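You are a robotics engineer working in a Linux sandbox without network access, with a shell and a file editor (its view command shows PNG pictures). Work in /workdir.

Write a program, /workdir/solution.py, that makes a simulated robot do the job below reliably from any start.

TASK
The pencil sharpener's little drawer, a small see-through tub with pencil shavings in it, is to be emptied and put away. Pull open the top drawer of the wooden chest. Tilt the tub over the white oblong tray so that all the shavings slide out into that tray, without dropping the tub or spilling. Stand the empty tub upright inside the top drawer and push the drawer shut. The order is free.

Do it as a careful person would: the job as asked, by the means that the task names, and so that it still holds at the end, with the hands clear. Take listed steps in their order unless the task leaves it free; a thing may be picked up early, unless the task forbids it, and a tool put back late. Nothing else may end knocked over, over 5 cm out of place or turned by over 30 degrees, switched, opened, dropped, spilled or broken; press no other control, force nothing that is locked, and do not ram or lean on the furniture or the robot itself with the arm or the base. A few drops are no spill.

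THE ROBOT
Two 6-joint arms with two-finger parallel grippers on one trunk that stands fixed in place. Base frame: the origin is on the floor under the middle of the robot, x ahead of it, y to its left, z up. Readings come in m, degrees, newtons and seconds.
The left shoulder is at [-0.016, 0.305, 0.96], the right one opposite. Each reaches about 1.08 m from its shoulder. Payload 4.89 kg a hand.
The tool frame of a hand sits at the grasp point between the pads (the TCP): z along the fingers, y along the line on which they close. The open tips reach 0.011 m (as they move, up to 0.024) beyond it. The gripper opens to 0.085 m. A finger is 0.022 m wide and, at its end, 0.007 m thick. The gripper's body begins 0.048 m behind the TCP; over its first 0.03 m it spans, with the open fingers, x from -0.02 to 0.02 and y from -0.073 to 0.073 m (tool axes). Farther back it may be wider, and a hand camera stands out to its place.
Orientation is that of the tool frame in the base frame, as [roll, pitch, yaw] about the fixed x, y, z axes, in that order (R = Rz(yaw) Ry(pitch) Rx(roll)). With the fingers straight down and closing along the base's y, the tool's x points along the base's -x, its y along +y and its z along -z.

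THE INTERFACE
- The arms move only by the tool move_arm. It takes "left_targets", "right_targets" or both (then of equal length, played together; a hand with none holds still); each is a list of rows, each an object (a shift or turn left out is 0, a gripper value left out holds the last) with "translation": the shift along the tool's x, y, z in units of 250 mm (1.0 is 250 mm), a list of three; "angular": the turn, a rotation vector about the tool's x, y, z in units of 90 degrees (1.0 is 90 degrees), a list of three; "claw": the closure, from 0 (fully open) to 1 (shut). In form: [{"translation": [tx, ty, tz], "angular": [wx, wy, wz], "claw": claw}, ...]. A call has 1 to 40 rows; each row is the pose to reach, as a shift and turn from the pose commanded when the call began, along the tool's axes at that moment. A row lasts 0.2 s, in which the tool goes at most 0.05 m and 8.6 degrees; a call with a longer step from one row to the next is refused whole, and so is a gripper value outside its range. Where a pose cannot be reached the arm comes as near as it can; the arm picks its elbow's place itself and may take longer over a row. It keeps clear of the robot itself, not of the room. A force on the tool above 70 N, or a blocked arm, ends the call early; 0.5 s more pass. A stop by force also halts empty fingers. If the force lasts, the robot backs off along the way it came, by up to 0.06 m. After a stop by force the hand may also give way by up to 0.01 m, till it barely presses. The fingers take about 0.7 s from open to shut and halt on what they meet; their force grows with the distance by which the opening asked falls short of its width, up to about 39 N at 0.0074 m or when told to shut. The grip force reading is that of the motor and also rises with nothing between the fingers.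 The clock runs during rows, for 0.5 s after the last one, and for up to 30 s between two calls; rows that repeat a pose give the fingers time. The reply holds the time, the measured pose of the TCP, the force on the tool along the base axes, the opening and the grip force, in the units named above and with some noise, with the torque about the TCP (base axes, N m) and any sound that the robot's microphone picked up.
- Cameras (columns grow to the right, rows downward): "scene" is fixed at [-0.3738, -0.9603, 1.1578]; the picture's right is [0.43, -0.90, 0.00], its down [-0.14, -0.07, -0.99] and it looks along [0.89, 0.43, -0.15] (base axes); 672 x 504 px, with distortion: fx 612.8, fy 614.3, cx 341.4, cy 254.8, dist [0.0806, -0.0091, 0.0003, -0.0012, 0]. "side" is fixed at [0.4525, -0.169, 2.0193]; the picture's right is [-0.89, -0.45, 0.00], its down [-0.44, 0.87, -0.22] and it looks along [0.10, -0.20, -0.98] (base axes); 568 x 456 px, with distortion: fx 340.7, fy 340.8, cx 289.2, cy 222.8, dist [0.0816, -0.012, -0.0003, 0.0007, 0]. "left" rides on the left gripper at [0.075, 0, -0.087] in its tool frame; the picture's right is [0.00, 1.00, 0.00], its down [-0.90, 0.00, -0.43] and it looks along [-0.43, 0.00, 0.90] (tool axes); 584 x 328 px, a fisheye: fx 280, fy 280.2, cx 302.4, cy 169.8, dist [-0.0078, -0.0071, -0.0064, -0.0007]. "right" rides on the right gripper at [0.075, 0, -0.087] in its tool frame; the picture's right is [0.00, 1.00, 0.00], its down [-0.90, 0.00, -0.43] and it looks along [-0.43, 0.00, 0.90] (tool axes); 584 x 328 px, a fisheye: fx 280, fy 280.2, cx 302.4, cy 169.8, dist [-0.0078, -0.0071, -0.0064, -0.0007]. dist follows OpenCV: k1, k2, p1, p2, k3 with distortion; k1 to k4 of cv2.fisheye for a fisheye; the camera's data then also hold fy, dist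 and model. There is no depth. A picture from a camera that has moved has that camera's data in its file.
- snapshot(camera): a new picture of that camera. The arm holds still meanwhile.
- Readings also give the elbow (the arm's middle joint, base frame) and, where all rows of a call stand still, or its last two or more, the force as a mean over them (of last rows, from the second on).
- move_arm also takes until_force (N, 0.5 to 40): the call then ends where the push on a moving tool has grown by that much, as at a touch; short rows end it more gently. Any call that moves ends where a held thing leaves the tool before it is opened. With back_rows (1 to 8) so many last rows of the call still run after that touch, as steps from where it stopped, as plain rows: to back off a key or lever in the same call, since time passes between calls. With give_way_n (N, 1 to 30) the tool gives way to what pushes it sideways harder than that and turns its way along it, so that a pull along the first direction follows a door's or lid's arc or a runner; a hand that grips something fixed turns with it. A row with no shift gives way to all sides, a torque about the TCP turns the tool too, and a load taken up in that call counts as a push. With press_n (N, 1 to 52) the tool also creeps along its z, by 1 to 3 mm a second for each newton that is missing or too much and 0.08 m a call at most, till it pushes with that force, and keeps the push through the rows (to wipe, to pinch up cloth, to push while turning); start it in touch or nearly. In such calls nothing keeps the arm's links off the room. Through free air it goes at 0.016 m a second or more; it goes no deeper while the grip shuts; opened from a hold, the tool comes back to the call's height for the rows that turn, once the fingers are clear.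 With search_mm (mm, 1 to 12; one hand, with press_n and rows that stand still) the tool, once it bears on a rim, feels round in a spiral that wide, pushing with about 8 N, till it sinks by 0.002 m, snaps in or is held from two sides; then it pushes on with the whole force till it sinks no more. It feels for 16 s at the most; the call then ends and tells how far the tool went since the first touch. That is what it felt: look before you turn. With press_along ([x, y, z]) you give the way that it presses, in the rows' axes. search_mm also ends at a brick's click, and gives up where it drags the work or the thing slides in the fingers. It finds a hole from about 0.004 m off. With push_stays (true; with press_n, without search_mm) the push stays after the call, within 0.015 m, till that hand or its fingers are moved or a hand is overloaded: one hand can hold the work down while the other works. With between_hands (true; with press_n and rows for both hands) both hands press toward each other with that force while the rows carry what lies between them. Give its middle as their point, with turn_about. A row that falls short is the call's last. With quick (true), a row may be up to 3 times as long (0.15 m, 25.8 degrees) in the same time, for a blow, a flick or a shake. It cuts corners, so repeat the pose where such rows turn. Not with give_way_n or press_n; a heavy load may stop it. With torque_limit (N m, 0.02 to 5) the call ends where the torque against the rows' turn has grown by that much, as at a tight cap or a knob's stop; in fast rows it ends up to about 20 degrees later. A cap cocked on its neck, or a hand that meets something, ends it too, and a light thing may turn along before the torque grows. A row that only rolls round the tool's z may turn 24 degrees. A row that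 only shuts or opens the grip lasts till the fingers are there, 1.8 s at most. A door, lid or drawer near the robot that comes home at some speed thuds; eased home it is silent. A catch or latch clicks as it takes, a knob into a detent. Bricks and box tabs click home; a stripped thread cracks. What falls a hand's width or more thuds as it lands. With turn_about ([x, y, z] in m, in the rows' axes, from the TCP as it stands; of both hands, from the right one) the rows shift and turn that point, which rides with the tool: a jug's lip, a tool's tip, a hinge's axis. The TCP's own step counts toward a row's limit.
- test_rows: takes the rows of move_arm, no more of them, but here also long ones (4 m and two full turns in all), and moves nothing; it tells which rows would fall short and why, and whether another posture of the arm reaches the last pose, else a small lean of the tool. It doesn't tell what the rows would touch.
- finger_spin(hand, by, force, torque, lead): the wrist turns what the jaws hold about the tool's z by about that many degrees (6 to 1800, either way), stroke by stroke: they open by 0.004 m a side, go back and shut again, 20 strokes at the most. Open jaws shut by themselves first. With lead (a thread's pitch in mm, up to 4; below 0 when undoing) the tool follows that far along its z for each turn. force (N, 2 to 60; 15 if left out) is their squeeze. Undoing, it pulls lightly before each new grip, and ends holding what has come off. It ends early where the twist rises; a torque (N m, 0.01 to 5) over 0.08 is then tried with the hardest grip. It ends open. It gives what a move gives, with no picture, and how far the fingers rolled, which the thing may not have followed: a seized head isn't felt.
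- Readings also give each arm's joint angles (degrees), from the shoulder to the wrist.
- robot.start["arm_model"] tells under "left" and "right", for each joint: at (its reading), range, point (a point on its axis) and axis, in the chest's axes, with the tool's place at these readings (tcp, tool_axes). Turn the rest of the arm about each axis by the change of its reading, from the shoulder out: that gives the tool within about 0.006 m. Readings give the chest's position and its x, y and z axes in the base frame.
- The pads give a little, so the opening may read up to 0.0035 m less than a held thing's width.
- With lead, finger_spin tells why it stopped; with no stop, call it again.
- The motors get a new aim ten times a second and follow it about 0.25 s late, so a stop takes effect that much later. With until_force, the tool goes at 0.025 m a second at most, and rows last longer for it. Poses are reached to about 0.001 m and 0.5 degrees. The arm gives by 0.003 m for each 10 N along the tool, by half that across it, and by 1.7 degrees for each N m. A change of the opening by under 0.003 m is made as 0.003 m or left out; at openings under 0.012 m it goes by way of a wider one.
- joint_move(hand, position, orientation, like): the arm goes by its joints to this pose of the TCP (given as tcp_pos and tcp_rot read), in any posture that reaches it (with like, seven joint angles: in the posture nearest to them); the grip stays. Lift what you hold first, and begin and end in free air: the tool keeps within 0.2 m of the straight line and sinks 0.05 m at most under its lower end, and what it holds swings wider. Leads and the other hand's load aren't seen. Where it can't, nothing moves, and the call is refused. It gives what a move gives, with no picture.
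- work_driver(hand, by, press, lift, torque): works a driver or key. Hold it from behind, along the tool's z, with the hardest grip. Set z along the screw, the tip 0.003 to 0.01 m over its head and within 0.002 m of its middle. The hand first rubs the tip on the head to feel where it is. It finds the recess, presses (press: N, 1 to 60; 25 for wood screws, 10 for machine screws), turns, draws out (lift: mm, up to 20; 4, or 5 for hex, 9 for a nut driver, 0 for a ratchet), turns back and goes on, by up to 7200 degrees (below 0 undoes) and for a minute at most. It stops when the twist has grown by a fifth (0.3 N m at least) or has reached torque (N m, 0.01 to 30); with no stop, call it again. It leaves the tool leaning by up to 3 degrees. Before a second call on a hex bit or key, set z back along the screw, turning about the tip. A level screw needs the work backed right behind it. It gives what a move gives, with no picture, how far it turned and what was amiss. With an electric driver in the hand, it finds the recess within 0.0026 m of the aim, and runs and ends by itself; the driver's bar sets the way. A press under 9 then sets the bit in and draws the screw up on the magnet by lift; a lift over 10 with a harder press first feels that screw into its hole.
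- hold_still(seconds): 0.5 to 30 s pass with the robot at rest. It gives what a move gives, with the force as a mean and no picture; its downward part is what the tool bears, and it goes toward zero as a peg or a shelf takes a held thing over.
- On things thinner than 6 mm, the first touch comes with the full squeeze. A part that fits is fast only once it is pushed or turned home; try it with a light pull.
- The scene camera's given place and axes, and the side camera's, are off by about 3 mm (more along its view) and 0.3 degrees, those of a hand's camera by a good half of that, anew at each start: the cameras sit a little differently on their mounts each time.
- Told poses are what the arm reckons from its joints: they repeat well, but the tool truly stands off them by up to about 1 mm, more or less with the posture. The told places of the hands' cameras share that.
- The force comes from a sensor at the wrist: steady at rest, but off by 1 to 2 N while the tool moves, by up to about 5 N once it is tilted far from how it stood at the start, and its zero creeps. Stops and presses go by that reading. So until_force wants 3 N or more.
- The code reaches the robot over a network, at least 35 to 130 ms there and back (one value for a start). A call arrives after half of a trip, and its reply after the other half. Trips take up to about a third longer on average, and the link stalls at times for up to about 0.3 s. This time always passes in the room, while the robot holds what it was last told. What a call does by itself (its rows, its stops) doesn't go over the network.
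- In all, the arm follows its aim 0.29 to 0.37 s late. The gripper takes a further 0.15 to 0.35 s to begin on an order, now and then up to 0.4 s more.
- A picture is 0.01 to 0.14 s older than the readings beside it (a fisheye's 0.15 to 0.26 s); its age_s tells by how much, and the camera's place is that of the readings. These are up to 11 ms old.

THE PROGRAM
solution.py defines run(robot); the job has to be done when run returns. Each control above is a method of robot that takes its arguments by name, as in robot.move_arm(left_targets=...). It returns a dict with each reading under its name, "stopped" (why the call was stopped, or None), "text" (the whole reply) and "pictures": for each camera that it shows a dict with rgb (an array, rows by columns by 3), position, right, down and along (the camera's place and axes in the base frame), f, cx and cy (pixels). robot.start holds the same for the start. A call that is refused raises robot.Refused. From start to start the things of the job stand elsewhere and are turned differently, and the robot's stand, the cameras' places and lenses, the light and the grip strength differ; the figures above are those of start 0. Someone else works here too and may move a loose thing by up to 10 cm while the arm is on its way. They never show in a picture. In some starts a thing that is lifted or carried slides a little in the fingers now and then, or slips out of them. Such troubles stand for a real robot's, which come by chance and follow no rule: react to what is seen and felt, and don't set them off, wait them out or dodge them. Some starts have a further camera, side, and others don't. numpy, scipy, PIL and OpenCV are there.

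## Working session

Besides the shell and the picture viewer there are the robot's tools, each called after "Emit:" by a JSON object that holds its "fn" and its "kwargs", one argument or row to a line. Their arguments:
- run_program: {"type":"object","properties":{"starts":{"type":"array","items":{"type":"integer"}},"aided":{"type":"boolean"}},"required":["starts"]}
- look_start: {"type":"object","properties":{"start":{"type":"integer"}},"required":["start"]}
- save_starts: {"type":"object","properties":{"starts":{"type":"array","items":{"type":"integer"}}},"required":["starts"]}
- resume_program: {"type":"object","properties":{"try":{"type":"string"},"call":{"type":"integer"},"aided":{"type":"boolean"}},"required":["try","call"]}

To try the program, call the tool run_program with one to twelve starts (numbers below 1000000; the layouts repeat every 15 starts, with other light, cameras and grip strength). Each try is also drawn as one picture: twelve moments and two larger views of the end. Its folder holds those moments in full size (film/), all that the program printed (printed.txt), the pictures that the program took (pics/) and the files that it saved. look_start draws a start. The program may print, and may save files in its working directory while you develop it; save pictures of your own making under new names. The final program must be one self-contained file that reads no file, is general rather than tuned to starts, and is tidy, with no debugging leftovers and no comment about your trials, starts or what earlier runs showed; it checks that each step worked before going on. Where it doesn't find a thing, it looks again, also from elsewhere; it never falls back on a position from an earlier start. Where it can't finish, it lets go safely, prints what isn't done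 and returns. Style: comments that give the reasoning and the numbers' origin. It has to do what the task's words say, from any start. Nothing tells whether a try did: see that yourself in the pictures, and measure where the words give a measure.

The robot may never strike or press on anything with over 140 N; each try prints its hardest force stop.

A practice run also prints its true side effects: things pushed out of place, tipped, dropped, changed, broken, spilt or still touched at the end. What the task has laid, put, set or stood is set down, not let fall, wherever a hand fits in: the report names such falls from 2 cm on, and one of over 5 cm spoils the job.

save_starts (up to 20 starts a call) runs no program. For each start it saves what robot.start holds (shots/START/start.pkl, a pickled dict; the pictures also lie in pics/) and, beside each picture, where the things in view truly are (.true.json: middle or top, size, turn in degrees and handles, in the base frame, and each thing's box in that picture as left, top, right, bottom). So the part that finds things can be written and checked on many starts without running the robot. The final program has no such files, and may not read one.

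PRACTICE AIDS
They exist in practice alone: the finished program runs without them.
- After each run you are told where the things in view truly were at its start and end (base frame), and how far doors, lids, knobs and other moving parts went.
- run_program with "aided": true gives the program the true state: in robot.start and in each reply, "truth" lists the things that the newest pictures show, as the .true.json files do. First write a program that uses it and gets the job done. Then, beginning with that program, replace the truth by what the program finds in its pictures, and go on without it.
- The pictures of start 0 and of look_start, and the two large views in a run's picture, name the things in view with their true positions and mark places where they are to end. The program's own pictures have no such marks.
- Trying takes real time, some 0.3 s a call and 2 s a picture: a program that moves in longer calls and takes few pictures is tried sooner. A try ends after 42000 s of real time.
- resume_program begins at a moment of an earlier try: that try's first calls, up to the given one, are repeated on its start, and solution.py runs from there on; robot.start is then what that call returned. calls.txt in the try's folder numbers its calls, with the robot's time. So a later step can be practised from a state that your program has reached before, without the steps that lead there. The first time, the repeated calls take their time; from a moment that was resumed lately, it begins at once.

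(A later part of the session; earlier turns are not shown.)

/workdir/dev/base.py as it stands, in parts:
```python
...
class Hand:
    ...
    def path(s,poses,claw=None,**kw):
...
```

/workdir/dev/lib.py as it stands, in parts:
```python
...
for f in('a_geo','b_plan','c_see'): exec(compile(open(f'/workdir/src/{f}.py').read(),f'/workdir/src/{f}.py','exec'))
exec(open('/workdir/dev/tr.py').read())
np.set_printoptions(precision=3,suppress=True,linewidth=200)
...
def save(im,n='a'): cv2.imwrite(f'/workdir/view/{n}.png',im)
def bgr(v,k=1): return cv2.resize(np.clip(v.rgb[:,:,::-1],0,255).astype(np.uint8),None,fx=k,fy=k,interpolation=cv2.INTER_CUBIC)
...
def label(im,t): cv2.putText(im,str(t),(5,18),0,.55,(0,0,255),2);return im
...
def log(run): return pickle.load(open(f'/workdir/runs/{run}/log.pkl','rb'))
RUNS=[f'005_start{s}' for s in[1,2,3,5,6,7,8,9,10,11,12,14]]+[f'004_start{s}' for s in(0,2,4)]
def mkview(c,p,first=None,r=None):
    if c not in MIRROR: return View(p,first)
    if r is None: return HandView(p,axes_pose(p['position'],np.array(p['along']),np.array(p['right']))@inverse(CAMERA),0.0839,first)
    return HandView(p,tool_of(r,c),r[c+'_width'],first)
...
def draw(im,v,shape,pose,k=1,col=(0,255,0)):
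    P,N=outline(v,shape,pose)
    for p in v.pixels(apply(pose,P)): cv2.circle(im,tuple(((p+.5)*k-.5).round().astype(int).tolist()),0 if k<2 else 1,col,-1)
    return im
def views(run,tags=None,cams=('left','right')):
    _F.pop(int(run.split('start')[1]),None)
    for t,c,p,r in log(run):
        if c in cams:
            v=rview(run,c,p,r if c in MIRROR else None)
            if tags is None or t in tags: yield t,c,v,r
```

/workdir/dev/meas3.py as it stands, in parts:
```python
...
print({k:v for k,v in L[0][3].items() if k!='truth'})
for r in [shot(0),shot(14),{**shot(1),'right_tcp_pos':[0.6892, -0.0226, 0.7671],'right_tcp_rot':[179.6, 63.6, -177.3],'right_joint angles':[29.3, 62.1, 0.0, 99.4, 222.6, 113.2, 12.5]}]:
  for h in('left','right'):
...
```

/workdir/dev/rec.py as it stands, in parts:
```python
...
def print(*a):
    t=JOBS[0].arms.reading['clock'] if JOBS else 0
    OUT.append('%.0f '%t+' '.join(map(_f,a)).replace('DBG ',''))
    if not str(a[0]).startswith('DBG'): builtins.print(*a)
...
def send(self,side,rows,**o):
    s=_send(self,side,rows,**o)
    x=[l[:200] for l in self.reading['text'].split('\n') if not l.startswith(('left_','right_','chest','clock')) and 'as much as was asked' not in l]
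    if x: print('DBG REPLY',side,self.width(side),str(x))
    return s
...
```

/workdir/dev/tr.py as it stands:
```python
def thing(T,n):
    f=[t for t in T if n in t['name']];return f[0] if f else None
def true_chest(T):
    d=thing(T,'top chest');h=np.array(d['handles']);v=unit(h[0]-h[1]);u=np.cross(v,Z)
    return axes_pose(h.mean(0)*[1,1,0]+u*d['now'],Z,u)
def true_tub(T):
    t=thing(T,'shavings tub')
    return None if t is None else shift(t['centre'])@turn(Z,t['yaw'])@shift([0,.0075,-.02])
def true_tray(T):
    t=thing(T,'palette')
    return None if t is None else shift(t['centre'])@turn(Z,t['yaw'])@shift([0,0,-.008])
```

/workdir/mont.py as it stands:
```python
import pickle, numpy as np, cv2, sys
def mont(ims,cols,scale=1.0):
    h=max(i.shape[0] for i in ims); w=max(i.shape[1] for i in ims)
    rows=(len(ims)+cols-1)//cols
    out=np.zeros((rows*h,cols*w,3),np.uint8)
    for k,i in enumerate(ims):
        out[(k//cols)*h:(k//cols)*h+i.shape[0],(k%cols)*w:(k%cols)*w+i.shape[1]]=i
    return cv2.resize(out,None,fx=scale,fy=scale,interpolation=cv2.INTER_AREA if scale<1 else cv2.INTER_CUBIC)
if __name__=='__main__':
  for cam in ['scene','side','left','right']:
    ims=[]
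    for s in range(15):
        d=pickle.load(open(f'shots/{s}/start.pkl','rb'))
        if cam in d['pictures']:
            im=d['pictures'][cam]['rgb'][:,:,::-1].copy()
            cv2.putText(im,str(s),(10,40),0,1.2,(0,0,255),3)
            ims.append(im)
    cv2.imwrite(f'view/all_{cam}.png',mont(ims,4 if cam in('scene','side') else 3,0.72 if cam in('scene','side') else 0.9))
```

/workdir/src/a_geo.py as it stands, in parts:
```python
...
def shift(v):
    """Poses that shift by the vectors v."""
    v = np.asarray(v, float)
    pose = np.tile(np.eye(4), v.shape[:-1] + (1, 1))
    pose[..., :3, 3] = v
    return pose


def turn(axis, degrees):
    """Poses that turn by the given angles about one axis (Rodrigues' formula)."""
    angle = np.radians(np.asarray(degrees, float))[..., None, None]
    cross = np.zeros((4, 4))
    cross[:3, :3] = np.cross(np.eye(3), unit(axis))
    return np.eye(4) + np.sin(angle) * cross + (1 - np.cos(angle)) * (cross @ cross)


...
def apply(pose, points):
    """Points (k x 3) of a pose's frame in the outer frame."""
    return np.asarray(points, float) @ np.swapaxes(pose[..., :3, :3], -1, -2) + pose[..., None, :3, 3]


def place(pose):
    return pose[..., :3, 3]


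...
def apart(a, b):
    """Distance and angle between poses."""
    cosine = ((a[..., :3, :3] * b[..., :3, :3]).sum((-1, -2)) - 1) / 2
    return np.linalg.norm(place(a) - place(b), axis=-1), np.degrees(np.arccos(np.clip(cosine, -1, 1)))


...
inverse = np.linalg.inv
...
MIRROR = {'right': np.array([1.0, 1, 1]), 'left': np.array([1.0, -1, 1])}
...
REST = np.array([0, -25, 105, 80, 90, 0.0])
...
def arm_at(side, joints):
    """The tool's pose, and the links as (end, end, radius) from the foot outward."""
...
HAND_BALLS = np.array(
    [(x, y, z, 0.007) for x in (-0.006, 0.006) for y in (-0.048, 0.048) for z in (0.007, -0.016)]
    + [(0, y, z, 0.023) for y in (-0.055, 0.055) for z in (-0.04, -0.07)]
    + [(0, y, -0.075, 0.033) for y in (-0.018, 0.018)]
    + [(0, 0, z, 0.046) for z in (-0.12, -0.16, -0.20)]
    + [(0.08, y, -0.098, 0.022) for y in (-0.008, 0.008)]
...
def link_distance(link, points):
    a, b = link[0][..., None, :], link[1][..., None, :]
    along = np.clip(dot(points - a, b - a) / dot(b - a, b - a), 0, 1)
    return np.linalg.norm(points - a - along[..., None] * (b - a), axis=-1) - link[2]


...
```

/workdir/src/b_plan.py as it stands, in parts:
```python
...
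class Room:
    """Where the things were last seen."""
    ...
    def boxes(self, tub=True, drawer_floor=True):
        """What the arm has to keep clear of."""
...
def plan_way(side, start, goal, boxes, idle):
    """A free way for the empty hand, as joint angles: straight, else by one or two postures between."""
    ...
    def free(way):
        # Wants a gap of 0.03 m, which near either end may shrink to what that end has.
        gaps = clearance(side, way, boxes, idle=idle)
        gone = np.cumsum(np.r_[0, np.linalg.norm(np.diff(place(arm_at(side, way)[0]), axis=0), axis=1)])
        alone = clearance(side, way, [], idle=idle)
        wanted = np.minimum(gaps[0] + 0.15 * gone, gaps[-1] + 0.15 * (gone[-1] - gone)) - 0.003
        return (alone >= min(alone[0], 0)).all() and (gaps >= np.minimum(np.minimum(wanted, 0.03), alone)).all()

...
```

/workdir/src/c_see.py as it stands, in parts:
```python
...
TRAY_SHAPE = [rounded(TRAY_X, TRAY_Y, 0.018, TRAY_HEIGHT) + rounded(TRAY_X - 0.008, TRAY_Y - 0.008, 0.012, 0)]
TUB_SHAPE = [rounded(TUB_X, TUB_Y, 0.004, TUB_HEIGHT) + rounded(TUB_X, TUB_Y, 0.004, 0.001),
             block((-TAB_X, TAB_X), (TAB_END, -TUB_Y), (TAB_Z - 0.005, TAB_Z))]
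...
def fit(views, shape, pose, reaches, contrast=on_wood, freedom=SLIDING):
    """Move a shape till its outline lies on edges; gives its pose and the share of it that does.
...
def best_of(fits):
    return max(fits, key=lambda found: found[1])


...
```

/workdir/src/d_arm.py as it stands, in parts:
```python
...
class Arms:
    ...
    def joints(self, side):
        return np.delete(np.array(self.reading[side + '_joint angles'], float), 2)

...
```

```bash
cd /workdir; for s in 105 106 107 108; do echo == $s; cat runs/021_start$s/out.txt; done; tail -8 runs/021_start106/calls.txt | cut -c1-400
```

```text
== 105
4 REPLY left 0.085 ["left joints allow a turn about the tool's z of: [210.0, -130.0]"]
8 REPLY right 0.085 ["right joints allow a turn about the tool's z of: [280.0, -60.0]"]
11 REPLY right 0.085 ["right joints allow a turn about the tool's z of: [310.0, -40.0]"]
11 top 0.285 (0.0025 1.176)
11 survey 0.764 0.451 (0.916 -0.276 0.840)
19 REPLY right 0.085 ["right joints allow a turn about the tool's z of: [120.0, -220.0]"]
19 knob 0.499 -0.0028 -0.0003
21 REPLY right 0.085 ["right joints allow a turn about the tool's z of: [130.0, -220.0]"]
23 REPLY right 0.085 ["right joints allow a turn about the tool's z of: [130.0, -210.0]"]
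25 REPLY right 0.034 ["right joints allow a turn about the tool's z of: [130.0, -210.0]"]
25 knob grip 0.034 (1.900 0.400 -1.400)
27 REPLY right 0.034 ["right joints allow a turn about the tool's z of: [130.0, -220.0]"]
31 REPLY right 0.034 ["right joints allow a turn about the tool's z of: [100.0, -240.0]"]
33 REPLY right 0.085 ["right joints allow a turn about the tool's z of: [100.0, -240.0]"]
35 REPLY right 0.085 ["right joints allow a turn about the tool's z of: [90.0, -250.0]"]
35 opening felt 0.239 seen 0.239 0.519
39 REPLY right 0.085 ["right joints allow a turn about the tool's z of: [150.0, -200.0]"]
39 pick 0.264 right 90.000 126.000
48 REPLY right 0.085 ["right joints allow a turn about the tool's z of: [290.0, -60.0]"]
48 near 0.611 0.0026 0.0000
49 REPLY right 0.085 ["right joints allow a turn about the tool's z of: [290.0, -50.0]"]
53 REPLY right 0.085 ["right joints allow a turn about the tool's z of: [290.0, -50.0]"]
53 at None 0.710 (0.0007 1.267)
55 REPLY right 0.076 ["right joints allow a turn about the tool's z of: [290.0, -50.0]"]
55 grip 0.076 26.800
57 REPLY right 0.076 ["right joints allow a turn about the tool's z of: [290.0, -50.0]"]
57 pour 0.265 140.000
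63 REPLY right 0.076 ["right joints allow a turn about the tool's z of: [300.0, -50.0]"]
63 held 0.766 0.0014 2.509 0.076
63 tray 0.861 (0.0025 0.250)
67 REPLY right 0.076 ["right joints allow a turn about the tool's z of: [280.0, -60.0]"]
67 held 0.562 0.0019 3.801 0.076
73 REPLY right 0.076 ["right joints allow a turn about the tool's z of: [250.0, -90.0]"]
78 REPLY right 0.076 ["right joints allow a turn about the tool's z of: [190.0, -150.0]"]
80 held 0.604 0.0003 0.359 0.076
80 left 0.0009
86 REPLY right 0.076 ["right joints allow a turn about the tool's z of: [300.0, -50.0]"]
91 REPLY right 0.076 ["right joints allow a turn about the tool's z of: [260.0, -80.0]"]
91 held 0.725 0.0017 1.504 0.076
94 REPLY right 0.076 ["right joints allow a turn about the tool's z of: [260.0, -80.0]"]
96 REPLY right 0.076 ["right joints allow a turn about the tool's z of: [260.0, -80.0]"]
96 touch True 0.0004
98 REPLY right 0.085 ["right joints allow a turn about the tool's z of: [260.0, -80.0]"]
100 REPLY right 0.085 ["right joints allow a turn about the tool's z of: [260.0, -80.0]"]
102 REPLY right 0.085 ["right joints allow a turn about the tool's z of: [260.0, -80.0]"]
102 stands 0.482 (0.0031 0.422)
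108 REPLY right 0.085 ["right joints allow a turn about the tool's z of: [90.0, -250.0]"]
110 REPLY right 0.085 ["right joints allow a turn about the tool's z of: [100.0, -250.0]"]
112 REPLY right 0.085 ["right joints allow a turn about the tool's z of: [100.0, -240.0]"]
114 REPLY right 0.034 ["right joints allow a turn about the tool's z of: [100.0, -240.0]"]
114 knob grip 0.034 (3.300 3.600 -0.800)
118 REPLY right 0.034 ["right joints allow a turn about the tool's z of: [130.0, -220.0]"]
121 REPLY right 0.034 ["right joints allow a turn about the tool's z of: [130.0, -210.0]", 'heard: click']
121 pushed -0.0011 heard: click
123 REPLY right 0.085 ["right joints allow a turn about the tool's z of: [130.0, -210.0]"]
125 REPLY right 0.085 ["right joints allow a turn about the tool's z of: [120.0, -220.0]"]
125 opening felt -0.0011 seen 0.0000 0.516
129 REPLY right 0.085 ["right joints allow a turn about the tool's z of: [120.0, -220.0]"]
129 Done.
== 106
4 REPLY left 0.085 ["left joints allow a turn about the tool's z of: [170.0, -180.0]"]
9 REPLY right 0.085 ["right joints allow a turn about the tool's z of: [30.0, -320.0]"]
12 REPLY right 0.085 ["right joints allow a turn about the tool's z of: [10.0, -330.0]"]
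12 top 0.479 (0.0065 0.345)
12 survey 0.664 0.492 None
18 REPLY right 0.085 ["right joints allow a turn about the tool's z of: [10.0, -330.0]"]
23 REPLY left 0.085 ["left joints allow a turn about the tool's z of: [200.0, -140.0]"]
23 knob 0.548 0.0059 -0.0004
25 REPLY left 0.085 ["left joints allow a turn about the tool's z of: [200.0, -140.0]"]
27 REPLY left 0.085 ["left joints allow a turn about the tool's z of: [200.0, -140.0]"]
29 REPLY left 0.034 ["left joints allow a turn about the tool's z of: [200.0, -140.0]"]
29 knob grip 0.034 (1.000 -2.200 -0.300)
31 REPLY left 0.034 ["left joints allow a turn about the tool's z of: [200.0, -140.0]"]
36 REPLY left 0.034 ["left joints allow a turn about the tool's z of: [220.0, -130.0]"]
39 REPLY left 0.085 ["left joints allow a turn about the tool's z of: [220.0, -130.0]"]
41 REPLY left 0.085 ["left joints allow a turn about the tool's z of: [220.0, -120.0]"]
41 opening felt 0.300 seen 0.299 0.534
45 REPLY left 0.085 ["left joints allow a turn about the tool's z of: [190.0, -160.0]"]
45 pick 0.026 right -90.000 126.000
52 REPLY left 0.085 ["left joints allow a turn about the tool's z of: [190.0, -160.0]"]
57 REPLY right 0.085 ["right joints allow a turn about the tool's z of: [160.0, -180.0]"]
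63 REPLY right 0.085 ["right joints allow a turn about the tool's z of: [310.0, -30.0]"]
63 near 0.572 0.0013 0.986
65 REPLY right 0.085 ["right joints allow a turn about the tool's z of: [310.0, -30.0]"]
68 REPLY right 0.085 ["right joints allow a turn about the tool's z of: [320.0, -30.0]"]
68 at None 0.820 (0.0003 0.634)
71 REPLY right 0.076 ["right joints allow a turn about the tool's z of: [320.0, -30.0]"]
71 grip 0.076 42.100
73 REPLY right 0.076 ["right joints allow a turn about the tool's z of: [320.0, -30.0]"]
73 pour 0.022 140.000
78 REPLY right 0.076 ["right joints allow a turn about the tool's z of: [290.0, -50.0]"]
78 held 0.600 0.0008 0.448 0.076
78 tray 0.799 (0.0018 0.125)
82 REPLY right 0.076 ["right joints allow a turn about the tool's z of: [270.0, -70.0]"]
82 held 0.583 0.0008 0.845 0.076
91 REPLY right 0.076 ["right joints allow a turn about the tool's z of: [190.0, -150.0]"]
93 held 0.652 0.0010 0.141 0.076
93 left 0.0012
99 REPLY right 0.076 ["right joints allow a turn about the tool's z of: [290.0, -50.0]"]
103 REPLY right 0.076 ["right joints allow a turn about the tool's z of: [280.0, -70.0]"]
103 held 0.678 0.0006 0.045 0.076
106 REPLY right 0.076 ["right joints allow a turn about the tool's z of: [280.0, -70.0]"]
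109 REPLY right 0.076 ["right joints allow a turn about the tool's z of: [280.0, -70.0]"]
109 touch True 0.0006
110 REPLY right 0.085 ["right joints allow a turn about the tool's z of: [280.0, -70.0]"]
112 REPLY right 0.085 ["right joints allow a turn about the tool's z of: [270.0, -70.0]"]
114 REPLY right 0.085 ["right joints allow a turn about the tool's z of: [270.0, -70.0]"]
114 stands 0.543 (0.0023 0.422)
120 REPLY right 0.085 ["right hand out of reach, approached as far as the arm can: row 11 (row 11: the arm would meet the robot's body; short by 0.01 m and 1.0 degrees)", "right joints allow a turn about the tool's z of: [120.0, 0.0]"]
120 Stopped: the right arm stopped: it fell short by 0.352 m and 21 degrees
== 107
3 REPLY left 0.085 ["left joints allow a turn about the tool's z of: [170.0, -180.0]"]
9 REPLY right 0.085 ["right joints allow a turn about the tool's z of: [10.0, -330.0]"]
11 REPLY right 0.085 ["right joints allow a turn about the tool's z of: [10.0, -330.0]"]
11 top 0.474 (0.020 2.008)
11 survey 0.774 0.583 (1.179 0.518 0.840)
18 REPLY right 0.085 ["right joints allow a turn about the tool's z of: [10.0, -330.0]"]
22 REPLY left 0.085 ["left joints allow a turn about the tool's z of: [200.0, -140.0]"]
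22 knob 0.602 -0.0028 -0.0002
24 REPLY left 0.085 ["left joints allow a turn about the tool's z of: [200.0, -150.0]"]
26 REPLY left 0.085 ["left joints allow a turn about the tool's z of: [200.0, -150.0]"]
29 REPLY left 0.034 ["left joints allow a turn about the tool's z of: [200.0, -150.0]"]
29 knob grip 0.034 (1.500 -1.100 -0.100)
31 REPLY left 0.034 ["left joints allow a turn about the tool's z of: [200.0, -150.0]"]
36 REPLY left 0.034 ["left joints allow a turn about the tool's z of: [210.0, -130.0]"]
38 REPLY left 0.085 ["left joints allow a turn about the tool's z of: [210.0, -130.0]"]
40 REPLY left 0.085 ["left joints allow a turn about the tool's z of: [220.0, -130.0]"]
40 opening felt 0.300 seen 0.300 0.597
44 REPLY left 0.085 ["left joints allow a turn about the tool's z of: [180.0, -160.0]"]
44 pick 1.325 right 0.0000 126.000
50 REPLY left 0.085 ["left joints allow a turn about the tool's z of: [180.0, -160.0]"]
55 REPLY right 0.085 ["right joints allow a turn about the tool's z of: [10.0, -330.0]"]
55 near 0.784 0.0013 0.352
56 REPLY right 0.085 ["right joints allow a turn about the tool's z of: [10.0, -340.0]"]
60 REPLY right 0.085 ["right joints allow a turn about the tool's z of: [10.0, -340.0]"]
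60 at None 0.856 (0.0009 0.211)
62 REPLY right 0.081 ["right joints allow a turn about the tool's z of: [10.0, -340.0]"]
62 grip 0.081 22.800
64 REPLY right 0.081 ["right joints allow a turn about the tool's z of: [10.0, -340.0]"]
64 pour 0.326 140.000
68 REPLY right 0.081 ["right joints allow a turn about the tool's z of: [40.0, -300.0]"]
68 held 0.598 0.0042 0.679 0.081
68 tray 0.731 (0.0040 0.125)
68 pour 0.221 140.000
71 REPLY right 0.081 ["right joints allow a turn about the tool's z of: [40.0, -300.0]"]
71 held 0.483 0.0008 2.791 0.081
71 tray 0.776 (0.0041 0.375)
75 REPLY right 0.081 ["right joints allow a turn about the tool's z of: [70.0, -270.0]"]
75 held 0.593 0.0030 0.704 0.081
83 REPLY right 0.081 ["right joints allow a turn about the tool's z of: [150.0, -200.0]"]
85 held 0.477 0.0047 0.800 0.081
85 left 0.0000
91 REPLY right 0.081 ["right joints allow a turn about the tool's z of: [40.0, -300.0]"]
96 REPLY right 0.081 ["right joints allow a turn about the tool's z of: [50.0, -300.0]"]
96 held 0.466 0.0116 8.422 0.081
98 REPLY right 0.081 ["right joints allow a turn about the tool's z of: [70.0, -280.0]"]
98 held 0.373 0.0081 9.408 0.081
101 REPLY right 0.081 ["right joints allow a turn about the tool's z of: [50.0, -300.0]"]
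101 held 0.412 0.022 16.262 0.081
101 Stopped: found no way to put the tub back
== 108
4 REPLY left 0.085 ["left joints allow a turn about the tool's z of: [170.0, -170.0]"]
9 REPLY right 0.085 ["right joints allow a turn about the tool's z of: [30.0, -320.0]"]
12 REPLY right 0.085 ["right joints allow a turn about the tool's z of: [10.0, -330.0]"]
12 top 0.521 (0.0083 0.157)
12 survey 0.591 0.440 None
18 REPLY right 0.085 ["right joints allow a turn about the tool's z of: [10.0, -330.0]"]
22 REPLY left 0.085 ["left joints allow a turn about the tool's z of: [200.0, -140.0]"]
22 knob 0.563 -0.0042 -0.0039
24 REPLY left 0.085 ["left joints allow a turn about the tool's z of: [200.0, -140.0]"]
26 REPLY left 0.085 ["left joints allow a turn about the tool's z of: [200.0, -140.0]"]
28 REPLY left 0.034 ["left joints allow a turn about the tool's z of: [200.0, -140.0]"]
28 knob grip 0.034 (1.300 -3.200 -1.300)
30 REPLY left 0.034 ["left joints allow a turn about the tool's z of: [200.0, -140.0]"]
36 REPLY left 0.034 ["left joints allow a turn about the tool's z of: [220.0, -130.0]"]
38 REPLY left 0.085 ["left joints allow a turn about the tool's z of: [220.0, -130.0]"]
40 REPLY left 0.085 ["left joints allow a turn about the tool's z of: [220.0, -120.0]"]
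40 opening felt 0.300 seen 0.300 0.560
44 REPLY left 0.085 ["left joints allow a turn about the tool's z of: [190.0, -160.0]"]
44 pick 3.189 right -90.000 134.000
54 REPLY left 0.085 ["left joints allow a turn about the tool's z of: [190.0, -160.0]"]
59 REPLY right 0.085 ["right joints allow a turn about the tool's z of: [0.0, -340.0]"]
59 near 0.802 0.0024 0.493
60 REPLY right 0.085 ["right joints allow a turn about the tool's z of: [0.0, -340.0]"]
64 REPLY right 0.085 ["right joints allow a turn about the tool's z of: [0.0, -340.0]"]
64 at None 0.935 (0.0004 0.422)
66 REPLY right 0.078 ["right joints allow a turn about the tool's z of: [0.0, -340.0]"]
66 grip 0.078 41.300
68 REPLY right 0.078 ["right joints allow a turn about the tool's z of: [0.0, -340.0]"]
68 pour 0.569 140.000
74 REPLY right 0.078 ["right joints allow a turn about the tool's z of: [80.0, -260.0]"]
74 held 0.463 0.0004 0.608 0.078
74 tray 0.519 (0.0020 0.125)
74 tray search 0.521 (0.0020 179.866)
78 REPLY right 0.078 ["right joints allow a turn about the tool's z of: [90.0, -250.0]"]
78 held 0.539 0.0004 0.256 0.078
86 REPLY right 0.078 ["right joints allow a turn about the tool's z of: [150.0, -190.0]"]
88 held 0.380 0.0014 2.298 0.078
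88 left 0.0000
94 REPLY right 0.078 ["right joints allow a turn about the tool's z of: [80.0, -260.0]"]
101 REPLY right 0.078 ["right joints allow a turn about the tool's z of: [40.0, -300.0]"]
101 held 0.336 0.0006 2.227 0.078
104 REPLY right 0.078 ["right joints allow a turn about the tool's z of: [40.0, -300.0]"]
106 REPLY right 0.078 ["right joints allow a turn about the tool's z of: [40.0, -300.0]"]
106 touch True 0.0024
108 REPLY right 0.085 ["right joints allow a turn about the tool's z of: [40.0, -300.0]"]
110 REPLY right 0.085 ["right joints allow a turn about the tool's z of: [40.0, -300.0]"]
112 REPLY right 0.085 ["right joints allow a turn about the tool's z of: [40.0, -300.0]"]
112 stands 0.487 (0.0019 2.745)
117 REPLY right 0.085 ["right joints allow a turn about the tool's z of: [40.0, -300.0]"]
121 REPLY left 0.085 ["left joints allow a turn about the tool's z of: [220.0, -120.0]"]
123 REPLY left 0.085 ["left joints allow a turn about the tool's z of: [220.0, -120.0]"]
125 REPLY left 0.085 ["left joints allow a turn about the tool's z of: [220.0, -130.0]"]
127 REPLY left 0.034 ["left joints allow a turn about the tool's z of: [220.0, -130.0]"]
127 knob grip 0.034 (0.500 4.600 -1.100)
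132 REPLY left 0.034 ["left joints allow a turn about the tool's z of: [200.0, -140.0]"]
135 REPLY left 0.034 ["left joints allow a turn about the tool's z of: [200.0, -140.0]", 'heard: click']
135 pushed -0.0003 heard: click
137 REPLY left 0.085 ["left joints allow a turn about the tool's z of: [200.0, -140.0]"]
139 REPLY left 0.085 ["left joints allow a turn about the tool's z of: [200.0, -140.0]"]
139 opening felt -0.0003 seen 0.0008 0.535
144 REPLY left 0.085 ["left joints allow a turn about the tool's z of: [200.0, -140.0]"]
144 Done.
38 103.2 s snapshot
39 106.1 s move_arm
40 108.7 s move_arm
41 110.3 s move_arm
42 112.4 s move_arm
43 114.5 s move_arm
44 114.6 s snapshot
45 120.3 s move_arm
```

View /workdir/runs/021_start106/film.png

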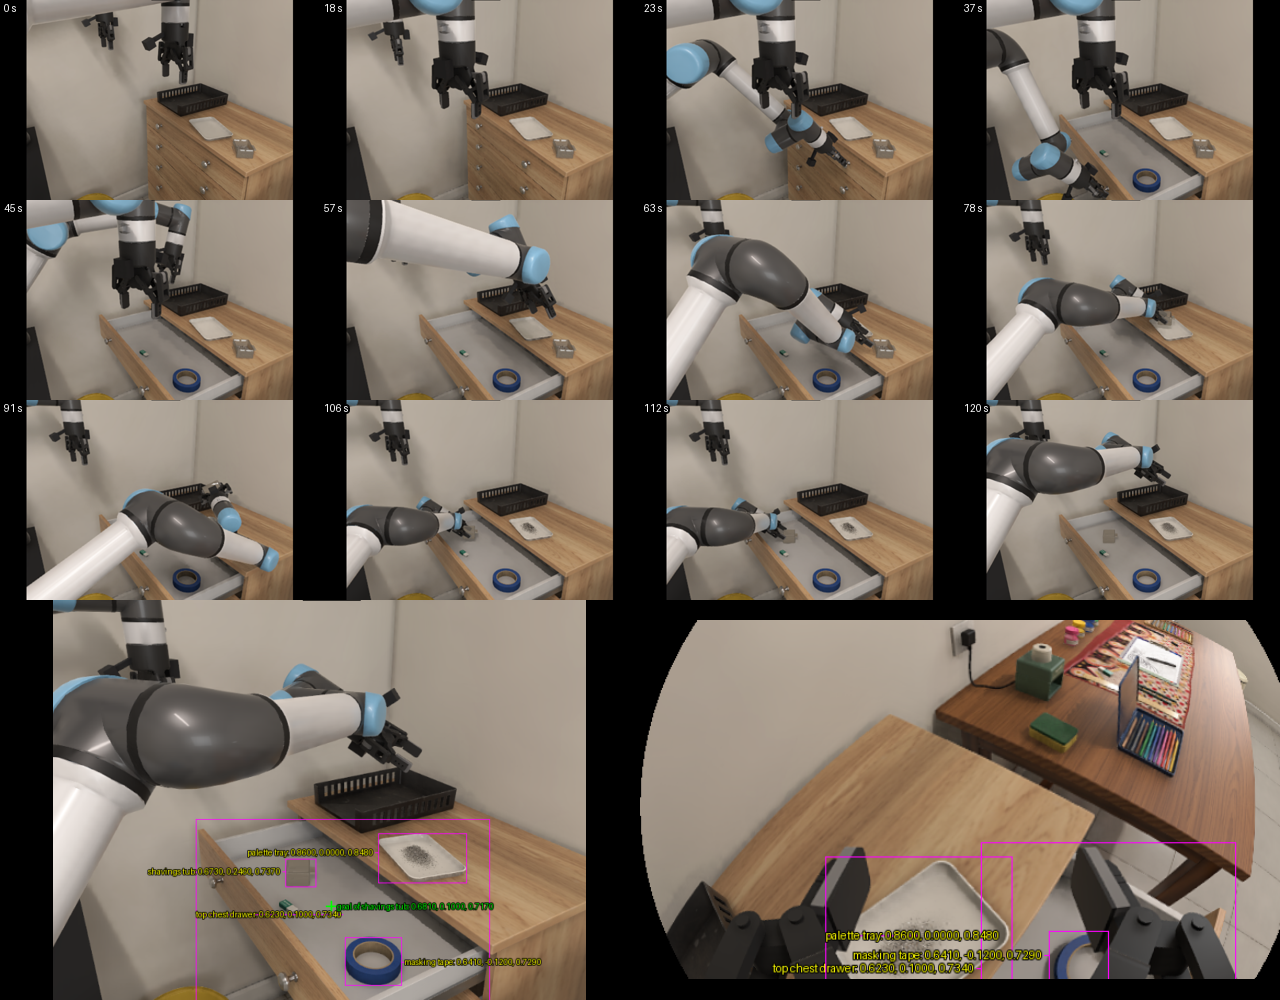

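```bash
cd /workdir && sed -i "s/if not l.startswith(('left_','right_','chest','clock')) and/if not l.startswith(('left_','right_','chest','clock')) and 'joints allow' not in l and/" dev/rec.py && cat >> dev/lib.py <<'EOF'
def replay(run,tags=None):
    """views of an unaided run, as the program saw them"""
    F={}
    for t,c,p,r in log(run):
        v=mkview(c,p,F.get(c),r if c in MIRROR else None);F.setdefault(c,v)
        if r['room']: 
            room=Room(r['room']['chest']);vars(room).update(r['room']);r['room']=room
        if tags is None or t in tags: yield t,c,v,r
EOF
cat > dev/v.py <<'EOF'
import sys;sys.path.insert(0,'/workdir/dev')
from lib import *
# v.py run t0 t1 cols scale
ims=[]
for t,c,v,r in replay(sys.argv[1]):
    if float(sys.argv[2])<=r['clock']<=float(sys.argv[3]):
        im=bgr(v);room=r['room']
        if r['grasp'] is not None and r['sighted'] is not None and c in MIRROR: draw(im,v,TUB_SHAPE,v.tool@inverse(r['sighted']))
        elif room and room.tub is not None: draw(im,v,TUB_SHAPE,room.tub)
        if room and room.tray is not None: draw(im,v,TRAY_SHAPE,room.tray,1,(255,0,0))
        ims.append(label(im,'%.0f %s'%(r['clock'],t)))
save(mont(ims,int(sys.argv[4]),float(sys.argv[5])))
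EOF
python3 dev/v.py 021_start107 61 200 3 1
cat > dev/t.py <<'EOF'
import sys;sys.path.insert(0,'/workdir/dev')
from lib import *
import re
def gaps(q):
    tool,links=arm_at('right',q);P=apply(tool,HAND_BALLS[:,:3])
    return np.array([(link_distance(links[k],P)-HAND_BALLS[:,3]).min(-1) for k in(3,4)])
seen=set()
for run in RUNS+['021_start%d'%s for s in(105,106,107,108)]:
    for t,c,p,r in log(run):
        if c in MIRROR:
            q=np.delete(np.array(r[c+'_joint angles']),2)
            m=re.search(c+" joints allow a turn about the tool's z of: \[(.*), (.*)\]",r['text'])
            k=[v for k,v in r.items() if 'allow' in k and k.startswith(c)]
            if k and k[0][0]-k[0][1]<325 or q[4]>138: print(run,t,q,k,gaps(q))
L=list(replay('021_start106'));t,c,v,r=L[-1];room=r['room'];room.tub=None
q=np.delete(np.array(r['right_joint angles']),2)
way=plan_way('right',q,np.r_[REST[:5],q[5]],room.boxes(),np.delete(np.array(r['left_joint angles']),2))
for w in way[::4]: print(w.round(),gaps(w))
EOF
python3 dev/t.py
```

```text
005_start1 h2 [  33.8   70.1   35.3  126.7  141.  -116.5] [[290.0, -60.0]] [0.032 0.02 ]
005_start1 hb0 [  33.9   70.2   35.1  126.5  141.1 -116.3] [[290.0, -60.0]] [0.032 0.02 ]
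005_start1 hd0 [ 47.1  63.9  41.6 102.2 143.9 -86. ] [[260.0, -90.0]] [0.021 0.019]
005_start1 hd1 [ 47.1  73.6  43.5 114.7 143.8 -86.7] [[260.0, -90.0]] [0.022 0.019]
005_start1 hd2 [ 47.1  75.1  42.9 115.5 143.8 -86.7] [[260.0, -90.0]] [0.022 0.019]
005_start1 hr0 [ 48.7  73.9  41.9 111.2 143.7 -84. ] [[260.0, -90.0]] [0.018 0.019]
005_start1 hr1 [ 48.8  63.1  37.8  95.7 143.7 -83.2] [[260.0, -90.0]] [0.017 0.019]
005_start6 hd0 [ 43.   42.1  86.1 130.8 143.8 -93.2] [[260.0, -80.0]] [0.031 0.019]
005_start6 hd1 [ 42.9  55.6  86.3 144.6 143.8 -93.4] [[270.0, -80.0]] [0.031 0.019]
005_start6 hd2 [ 42.9  57.1  86.  145.8 143.9 -93.4] [[270.0, -80.0]] [0.031 0.019]
005_start6 hr0 [ 44.9  55.1  85.5 140.6 143.9 -90. ] [[260.0, -80.0]] [0.026 0.019]
005_start6 hr1 [ 45.   39.6  84.1 123.5 143.9 -89.8] [[260.0, -80.0]] [0.026 0.019]
005_start8 h120 [ 26.8  74.2  39.3 184.9 139.7  52.9] [[120.0, -220.0]] [0.032 0.02 ]
005_start8 h130 [ 27.8  79.8  27.9 192.2 142.8  37.4] [] [0.027 0.019]
005_start9 k3 [ 32.8  46.3 113.5 174.  138.7  72. ] [[100.0, -240.0]] [0.041 0.02 ]
005_start9 k4 [ 38.4  38.7 113.9 159.8 139.5  81. ] [[90.0, -250.0]] [0.043 0.02 ]
005_start9 k5 [ 38.4  38.9 114.2 161.4 139.7  80.4] [[90.0, -250.0]] [0.043 0.02 ]
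005_start12 hd0 [ 44.7  39.7  90.5 131.2 144.2 -91.2] [[260.0, -80.0]] [0.028 0.019]
005_start12 hd1 [ 44.7  53.6  89.9 143.5 143.8 -90.1] [[260.0, -80.0]] [0.026 0.019]
005_start12 hd2 [ 44.7  55.4  89.3 144.8 143.8 -90.1] [[260.0, -80.0]] [0.026 0.019]
005_start12 hr0 [ 46.8  53.3  89.  139.5 143.8 -86.7] [[260.0, -80.0]] [0.022 0.019]
005_start12 hr1 [ 46.8  37.4  87.2 121.9 143.8 -86.7] [[260.0, -90.0]] [0.022 0.019]
005_start14 k0 [-29.8  26.7 139.4 179.8 143.   41.4] [[130.0, -210.0]] [0.026 0.019]
005_start14 k1 [-39.2  39.8 137.7 202.4 139.9  27.1] [[140.0, -200.0]] [0.036 0.02 ]
005_start14 k3 [-17.6  39.2 145.8 181.7 144.6  62.9] [[110.0, -230.0]] [0.024 0.019]
005_start14 k4 [ -8.1  25.2 141.9 150.4 143.1  79. ] [[90.0, -250.0]] [0.034 0.019]
005_start14 k5 [ -8.2  25.7 141.6 151.4 143.1  78.6] [[90.0, -250.0]] [0.034 0.019]
005_start14 k6 [-39.1  40.4 137.8 203.3 140.4  27.4] [[140.0, -200.0]] [0.035 0.02 ]
004_start0 k3 [ 33.1  46.  113.5 173.  138.5  72.4] [[100.0, -240.0]] [0.041 0.02 ]
004_start0 k4 [ 38.7  38.5 114.4 160.7 139.4  80. ] [[90.0, -250.0]] [0.044 0.02 ]
004_start0 k5 [ 38.7  39.  113.9 160.5 139.6  80.4] [[90.0, -250.0]] [0.043 0.02 ]
021_start105 release_knob [ 38.5  39.1 114.2 161.2 139.9  80.2] [[90.0, -250.0]] [0.042 0.02 ]
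021_start105 take_tub [ -33.2   31.6  110.   161.8  141.6 -115.2] [[290.0, -60.0]] [0.031 0.02 ]
021_start105 take_tub [ -38.9   38.7  109.4  174.6  139.3 -123.3] [[290.0, -50.0]] [0.034 0.02 ]
021_start105 take_tub [ -39.    38.5  109.5  174.6  138.9 -123.2] [[290.0, -50.0]] [0.034 0.02 ]
021_start105 reach_tray [ -15.4   56.7   64.8  149.6  138.2 -126.3] [[300.0, -50.0]] [0.035 0.02 ]
021_start105 stow [ -1.3  18.6 128.9 149.3 144.  -92.4] [[260.0, -80.0]] [0.029 0.019]
021_start105 stow [  1.7  15.9 127.  140.7 144.  -87.3] [[260.0, -80.0]] [0.023 0.019]
021_start106 reach_tray [  33.    65.6   45.   133.6  140.2 -119.3] [[290.0, -50.0]] [0.033 0.02 ]
021_start106 stow [  51.7   68.6   35.6  115.   143.  -103.7] [[280.0, -70.0]] [0.033 0.019]
021_start106 stow [  53.3   67.4   34.8  111.   143.3 -101.1] [[270.0, -70.0]] [0.034 0.019]
[  53.   67.   35.  111.  143. -101.] [0.034 0.019]
[ 46.  60.  40. 108. 146. -99.] [0.029 0.019]
[ 39.  52.  45. 106. 148. -97.] [0.025 0.019]
[ 31.  45.  50. 103. 151. -96.] [0.021 0.018]
[ 29.  39.  54. 102. 149. -95.] [0.026 0.018]
[ 26.  31.  58. 101. 146. -95.] [0.032 0.019]
[ 24.  23.  63. 100. 143. -95.] [0.033 0.019]
[ 21.  15.  68.  99. 140. -94.] [0.034 0.02 ]
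[ 18.   7.  72.  98. 137. -94.] [0.036 0.02 ]
[ 15.  -1.  77.  97. 134. -93.] [0.039 0.021]
[ 13.  -9.  82.  96. 131. -93.] [0.041 0.022]
[ 10. -17.  86.  95. 129. -93.] [0.045 0.022]
[  7. -24.  91.  94. 126. -92.] [0.048 0.023]
[  4. -32.  96.  92. 123. -92.] [0.052 0.023]
[  2. -40. 100.  91. 120. -91.] [0.057 0.024]
[ -1. -48. 105.  90. 117. -91.] [0.061 0.024]
[ -4. -56. 110.  89. 114. -91.] [0.066 0.025]
[ -5. -58. 112.  88. 112. -91.] [0.071 0.025]
[ -4. -50. 110.  86. 107. -93.] [0.076 0.026]
[ -3. -42. 108.  84. 101. -96.] [0.08  0.027]
[ -1. -35. 107.  82.  96. -98.] [0.083 0.027]
[  -0.  -27.  105.   80.   91. -101.] [0.086 0.028]/workdir/dev/t.py:12: SyntaxWarning: invalid escape sequence '\['
  m=re.search(c+" joints allow a turn about the tool's z of: \[(.*), (.*)\]",r['text'])
```

View /workdir/view/a.png

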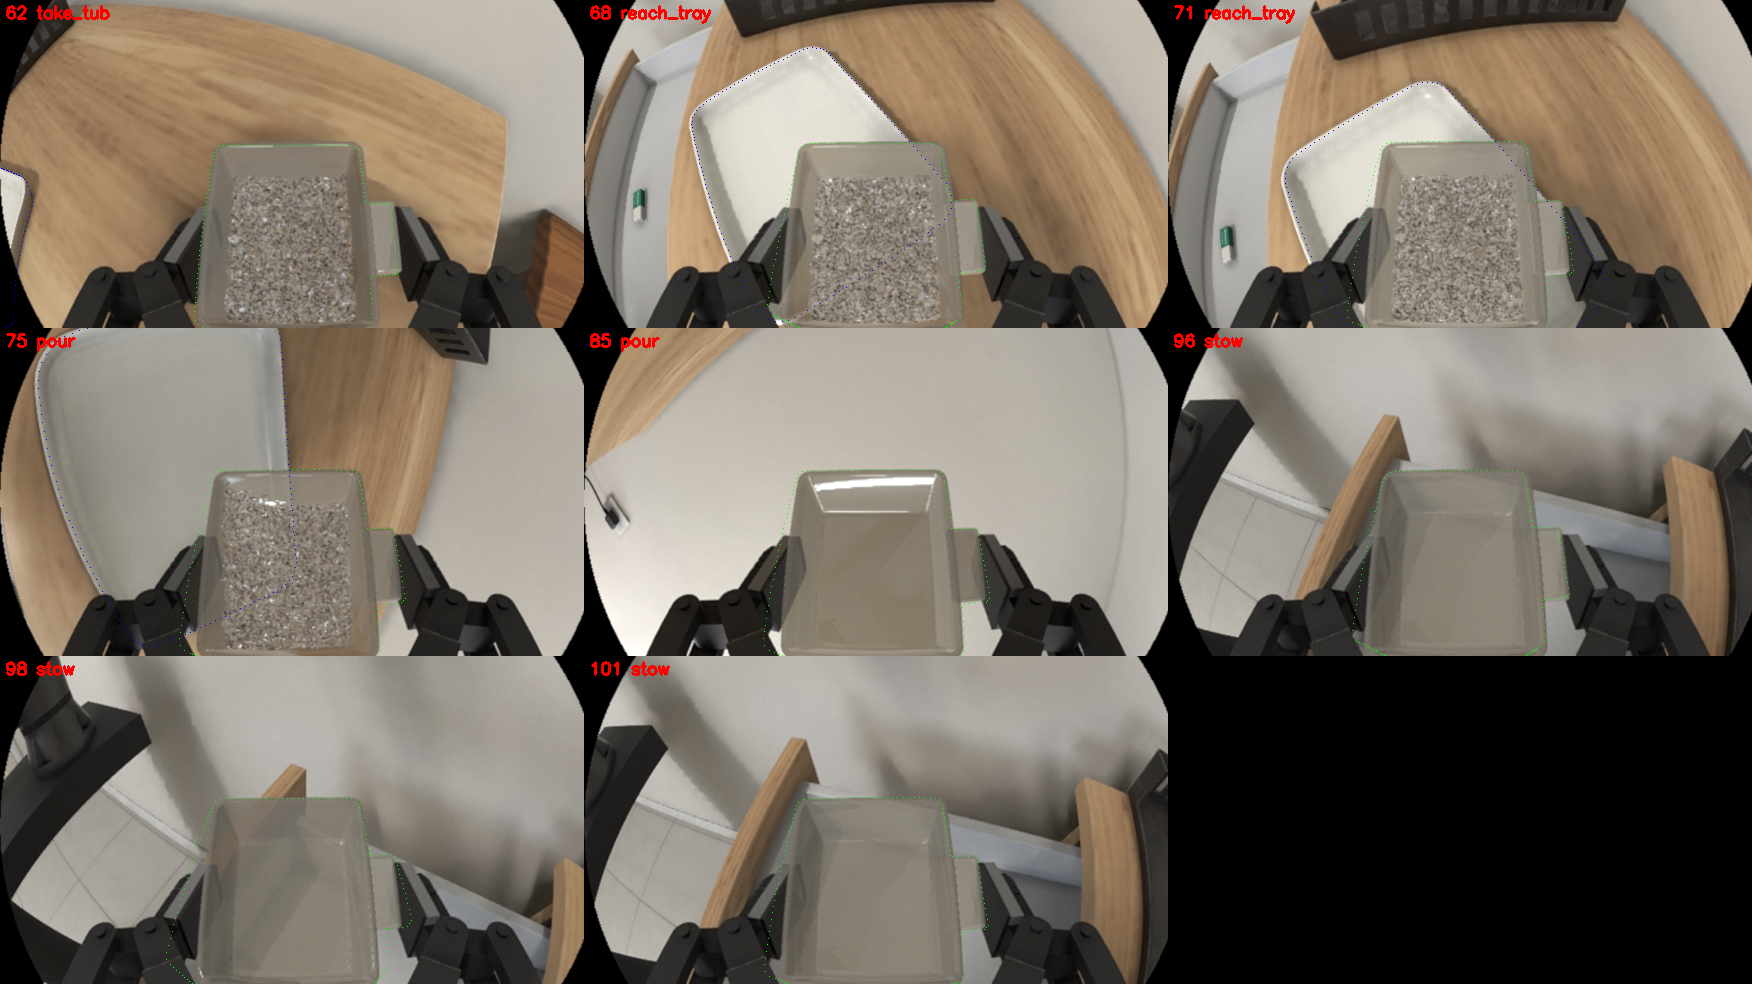

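```bash
cd /workdir && cat > dev/t.py <<'EOF'
import sys;sys.path.insert(0,'/workdir/dev')
from lib import *
import lib
CS={'warm':lambda v,s:np.abs(s(v.warmth))/.1,
 'any':lambda v,s:np.hypot(s(v.warmth),.5*s(v.light))/.1,
 'any2':lambda v,s:np.hypot(s(v.warmth),.5*s(v.light))/.06,
 'any3':lambda v,s:(np.hypot(s(v.warmth),.5*s(v.light))/.07)**2,
 'mix':lambda v,s:np.hypot(s(v.warmth),.25*s(v.light))/.1}
D=[]
for run in RUNS[:12]:
    V=list(views(run,['h0','h1','h2','h60','h130','hb0','hd0','hd1']));D.append((run,inverse(true_tub(V[0][3]['truth']))@V[0][2].tool,[v[2] for v in V]))
for s in(105,106,107,108):
    V=[v for v in replay('021_start%d'%s) if v[3]['grasp'] is not None];D.append((s,V[0][3]['grasp'],[v[2] for v in V]))
for _,_,V in D:
    for v in V: v.free[:]=1
def sg(view,grasp,C):
    fr=((grasp[:3, 0], grasp[:3, 2]), (grasp[:3, 1],));fr2=((grasp[:3, 1],), (grasp[:3, 0], grasp[:3, 2]))
    tub,q=best_of(fit([view], TUB_SHAPE, view.tool @ turn(Y, sw) @ inverse(grasp), re, C,fr) for sw in (0, -8, 8, -20, 20) for re in ((0.004,), (0.015, 0.005)))
    for f,re in((fr2,.004),(fr,.003),(fr2,.002),(fr,.002)): tub,q=fit([view],TUB_SHAPE,tub,(re,),C,f)
    return inverse(tub)@view.tool,q
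for name,C in CS.items():
    rng=np.random.default_rng(0);o=[];t0=time.time()
    for run,g,V in D:
        g0,q0=sg(V[0],g,C)
        for v in V[1:]:
            S=g0@shift([rng.uniform(-.008,.008),0,rng.uniform(-.008,.008)])@turn(Y,rng.uniform(-12,12))
            g2,q=sg(v,S,C);g3,q3=sg(v,g0,C)
            same=lambda G:fit([v],TUB_SHAPE,v.tool@inverse(G),(.0007,),C,((G[:3,0],),()))[1]
            o.append((*apart(inverse(g2),inverse(g0)),q,*apart(inverse(g3),inverse(g0)),same(g3)-same(g0),same(g2)-same(S)))
    o=np.array(o);print(name,len(o),'bad',(o[:,1]>5).sum(),(o[:,0]>.004).sum(),'false',(o[:,4]>5).sum(),(o[:,3]>.004).sum(),'median',np.median(o,0),'qmin',np.sort(o[:,2])[:3],'gain none',np.sort(o[:,5])[-4:],'gain slid',np.sort(o[:,6])[:6],time.time()-t0)
EOF
python3 dev/t.py
```

```text
warm 103 bad 10 11 false 5 7 median [0.001 1.286 0.482 0.001 1.234 0.025 0.299] qmin [0.285 0.338 0.342] gain none [0.189 0.202 0.234 0.265] gain slid [0.098 0.113 0.147 0.153 0.159 0.171] 20.031136751174927
any 103 bad 11 12 false 12 11 median [0.001 0.814 0.804 0.001 0.73  0.013 0.404] qmin [0.568 0.632 0.637] gain none [0.17  0.183 0.205 0.288] gain slid [0.157 0.162 0.196 0.225 0.23  0.242] 21.54035496711731
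any2 103 bad 3 1 false 3 1 median [0.001 1.018 0.927 0.001 1.003 0.01  0.417] qmin [0.798 0.807 0.812] gain none [0.109 0.126 0.177 0.325] gain slid [0.161 0.167 0.19  0.2   0.206 0.217] 22.92962956428528
any3 103 bad 9 7 false 5 8 median [0.001 1.342 0.91  0.001 1.259 0.017 0.529] qmin [0.698 0.711 0.715] gain none [0.168 0.202 0.231 0.402] gain slid [0.192 0.205 0.248 0.252 0.254 0.286] 23.273627042770386
mix 103 bad 8 6 false 12 8 median [0.001 0.749 0.684 0.001 0.818 0.014 0.385] qmin [0.445 0.463 0.515] gain none [0.16  0.185 0.201 0.276] gain slid [0.14  0.147 0.176 0.191 0.204 0.225] 21.71580219268799
```

```bash
cd /workdir && python3 - <<'EOF'
s=open('dev/t.py').read()
s=s[:s.index("for name,C in CS.items():")]+'''
C=CS['any2'];ims=[]
for run,g,V in D:
    g0,q0=sg(V[0],g,C);d=inverse(g0)@g;print(run,(place(d)*1000).round(1),np.degrees(np.arcsin(d[0,2])).round(1),round(q0,2))
    for v in V[1:]:
        g3,q3=sg(v,g0,C);far,ang=apart(inverse(g3),inverse(g0))
        if ang>4 or far>.003:
            print('   ',far,ang,q3)
            for w,G in((V[0],g0),(v,g3)): ims.append(label(draw(bgr(w,2),w,TUB_SHAPE,w.tool@inverse(G),2)[220:,340:880].copy(),run))
save(mont(ims,4,.85))
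'''
open('dev/t2.py','w').write(s)
EOF
python3 dev/t2.py
```

```text
005_start1 [-1.2  0.6 -0.3] 0.7 0.93
005_start2 [-0.4  0.2  3.8] -0.1 0.98
005_start3 [-0.9  0.3  4. ] 0.3 0.98
    0.0013987053050861437 4.038008540828608 0.968844906069855
    0.003641838030329146 5.679247806515583 0.8516020808210516
005_start5 [-2.8 -0.1 -2.8] -2.7 0.9
    0.003231418086288636 2.8135022913612606 0.8711023760582736
    0.003113025199439911 3.6475001265370532 0.9298880169010902
    0.0033363809423717673 3.142602947550479 0.9293710064692846
    0.003965926115531104 5.245294557069425 0.9182906986685607
    0.0030569695248450607 3.2508371597680044 0.8528893632023116
005_start6 [-0.9 -0.  -0.3] 0.3 0.94
005_start7 [ 0.5  0.8 -0.5] -0.5 0.98
005_start8 [ 0.9 -0.1  1.3] 0.2 0.91
005_start9 [-1.8 -0.5 -1. ] -0.2 0.97
005_start10 [-3.9  0.4 -0.3] -0.1 0.98
005_start11 [-0.4  0.1  4.1] 0.6 0.94
005_start12 [2.2 0.7 0.9] -0.8 0.93
005_start14 [-0.4  0.1  4. ] -0.6 0.97
    0.015239622512667406 29.462878647492474 0.8599116105602616
105 [ 1.2  0.2 -0.1] 1.0 0.93
106 [ 1.6  0.3 -0.2] -0.9 0.92
107 [ 2.   1.7 -1.6] -0.3 0.98
108 [ 0.9 -0.3 -0.5] 0.6 0.97
```

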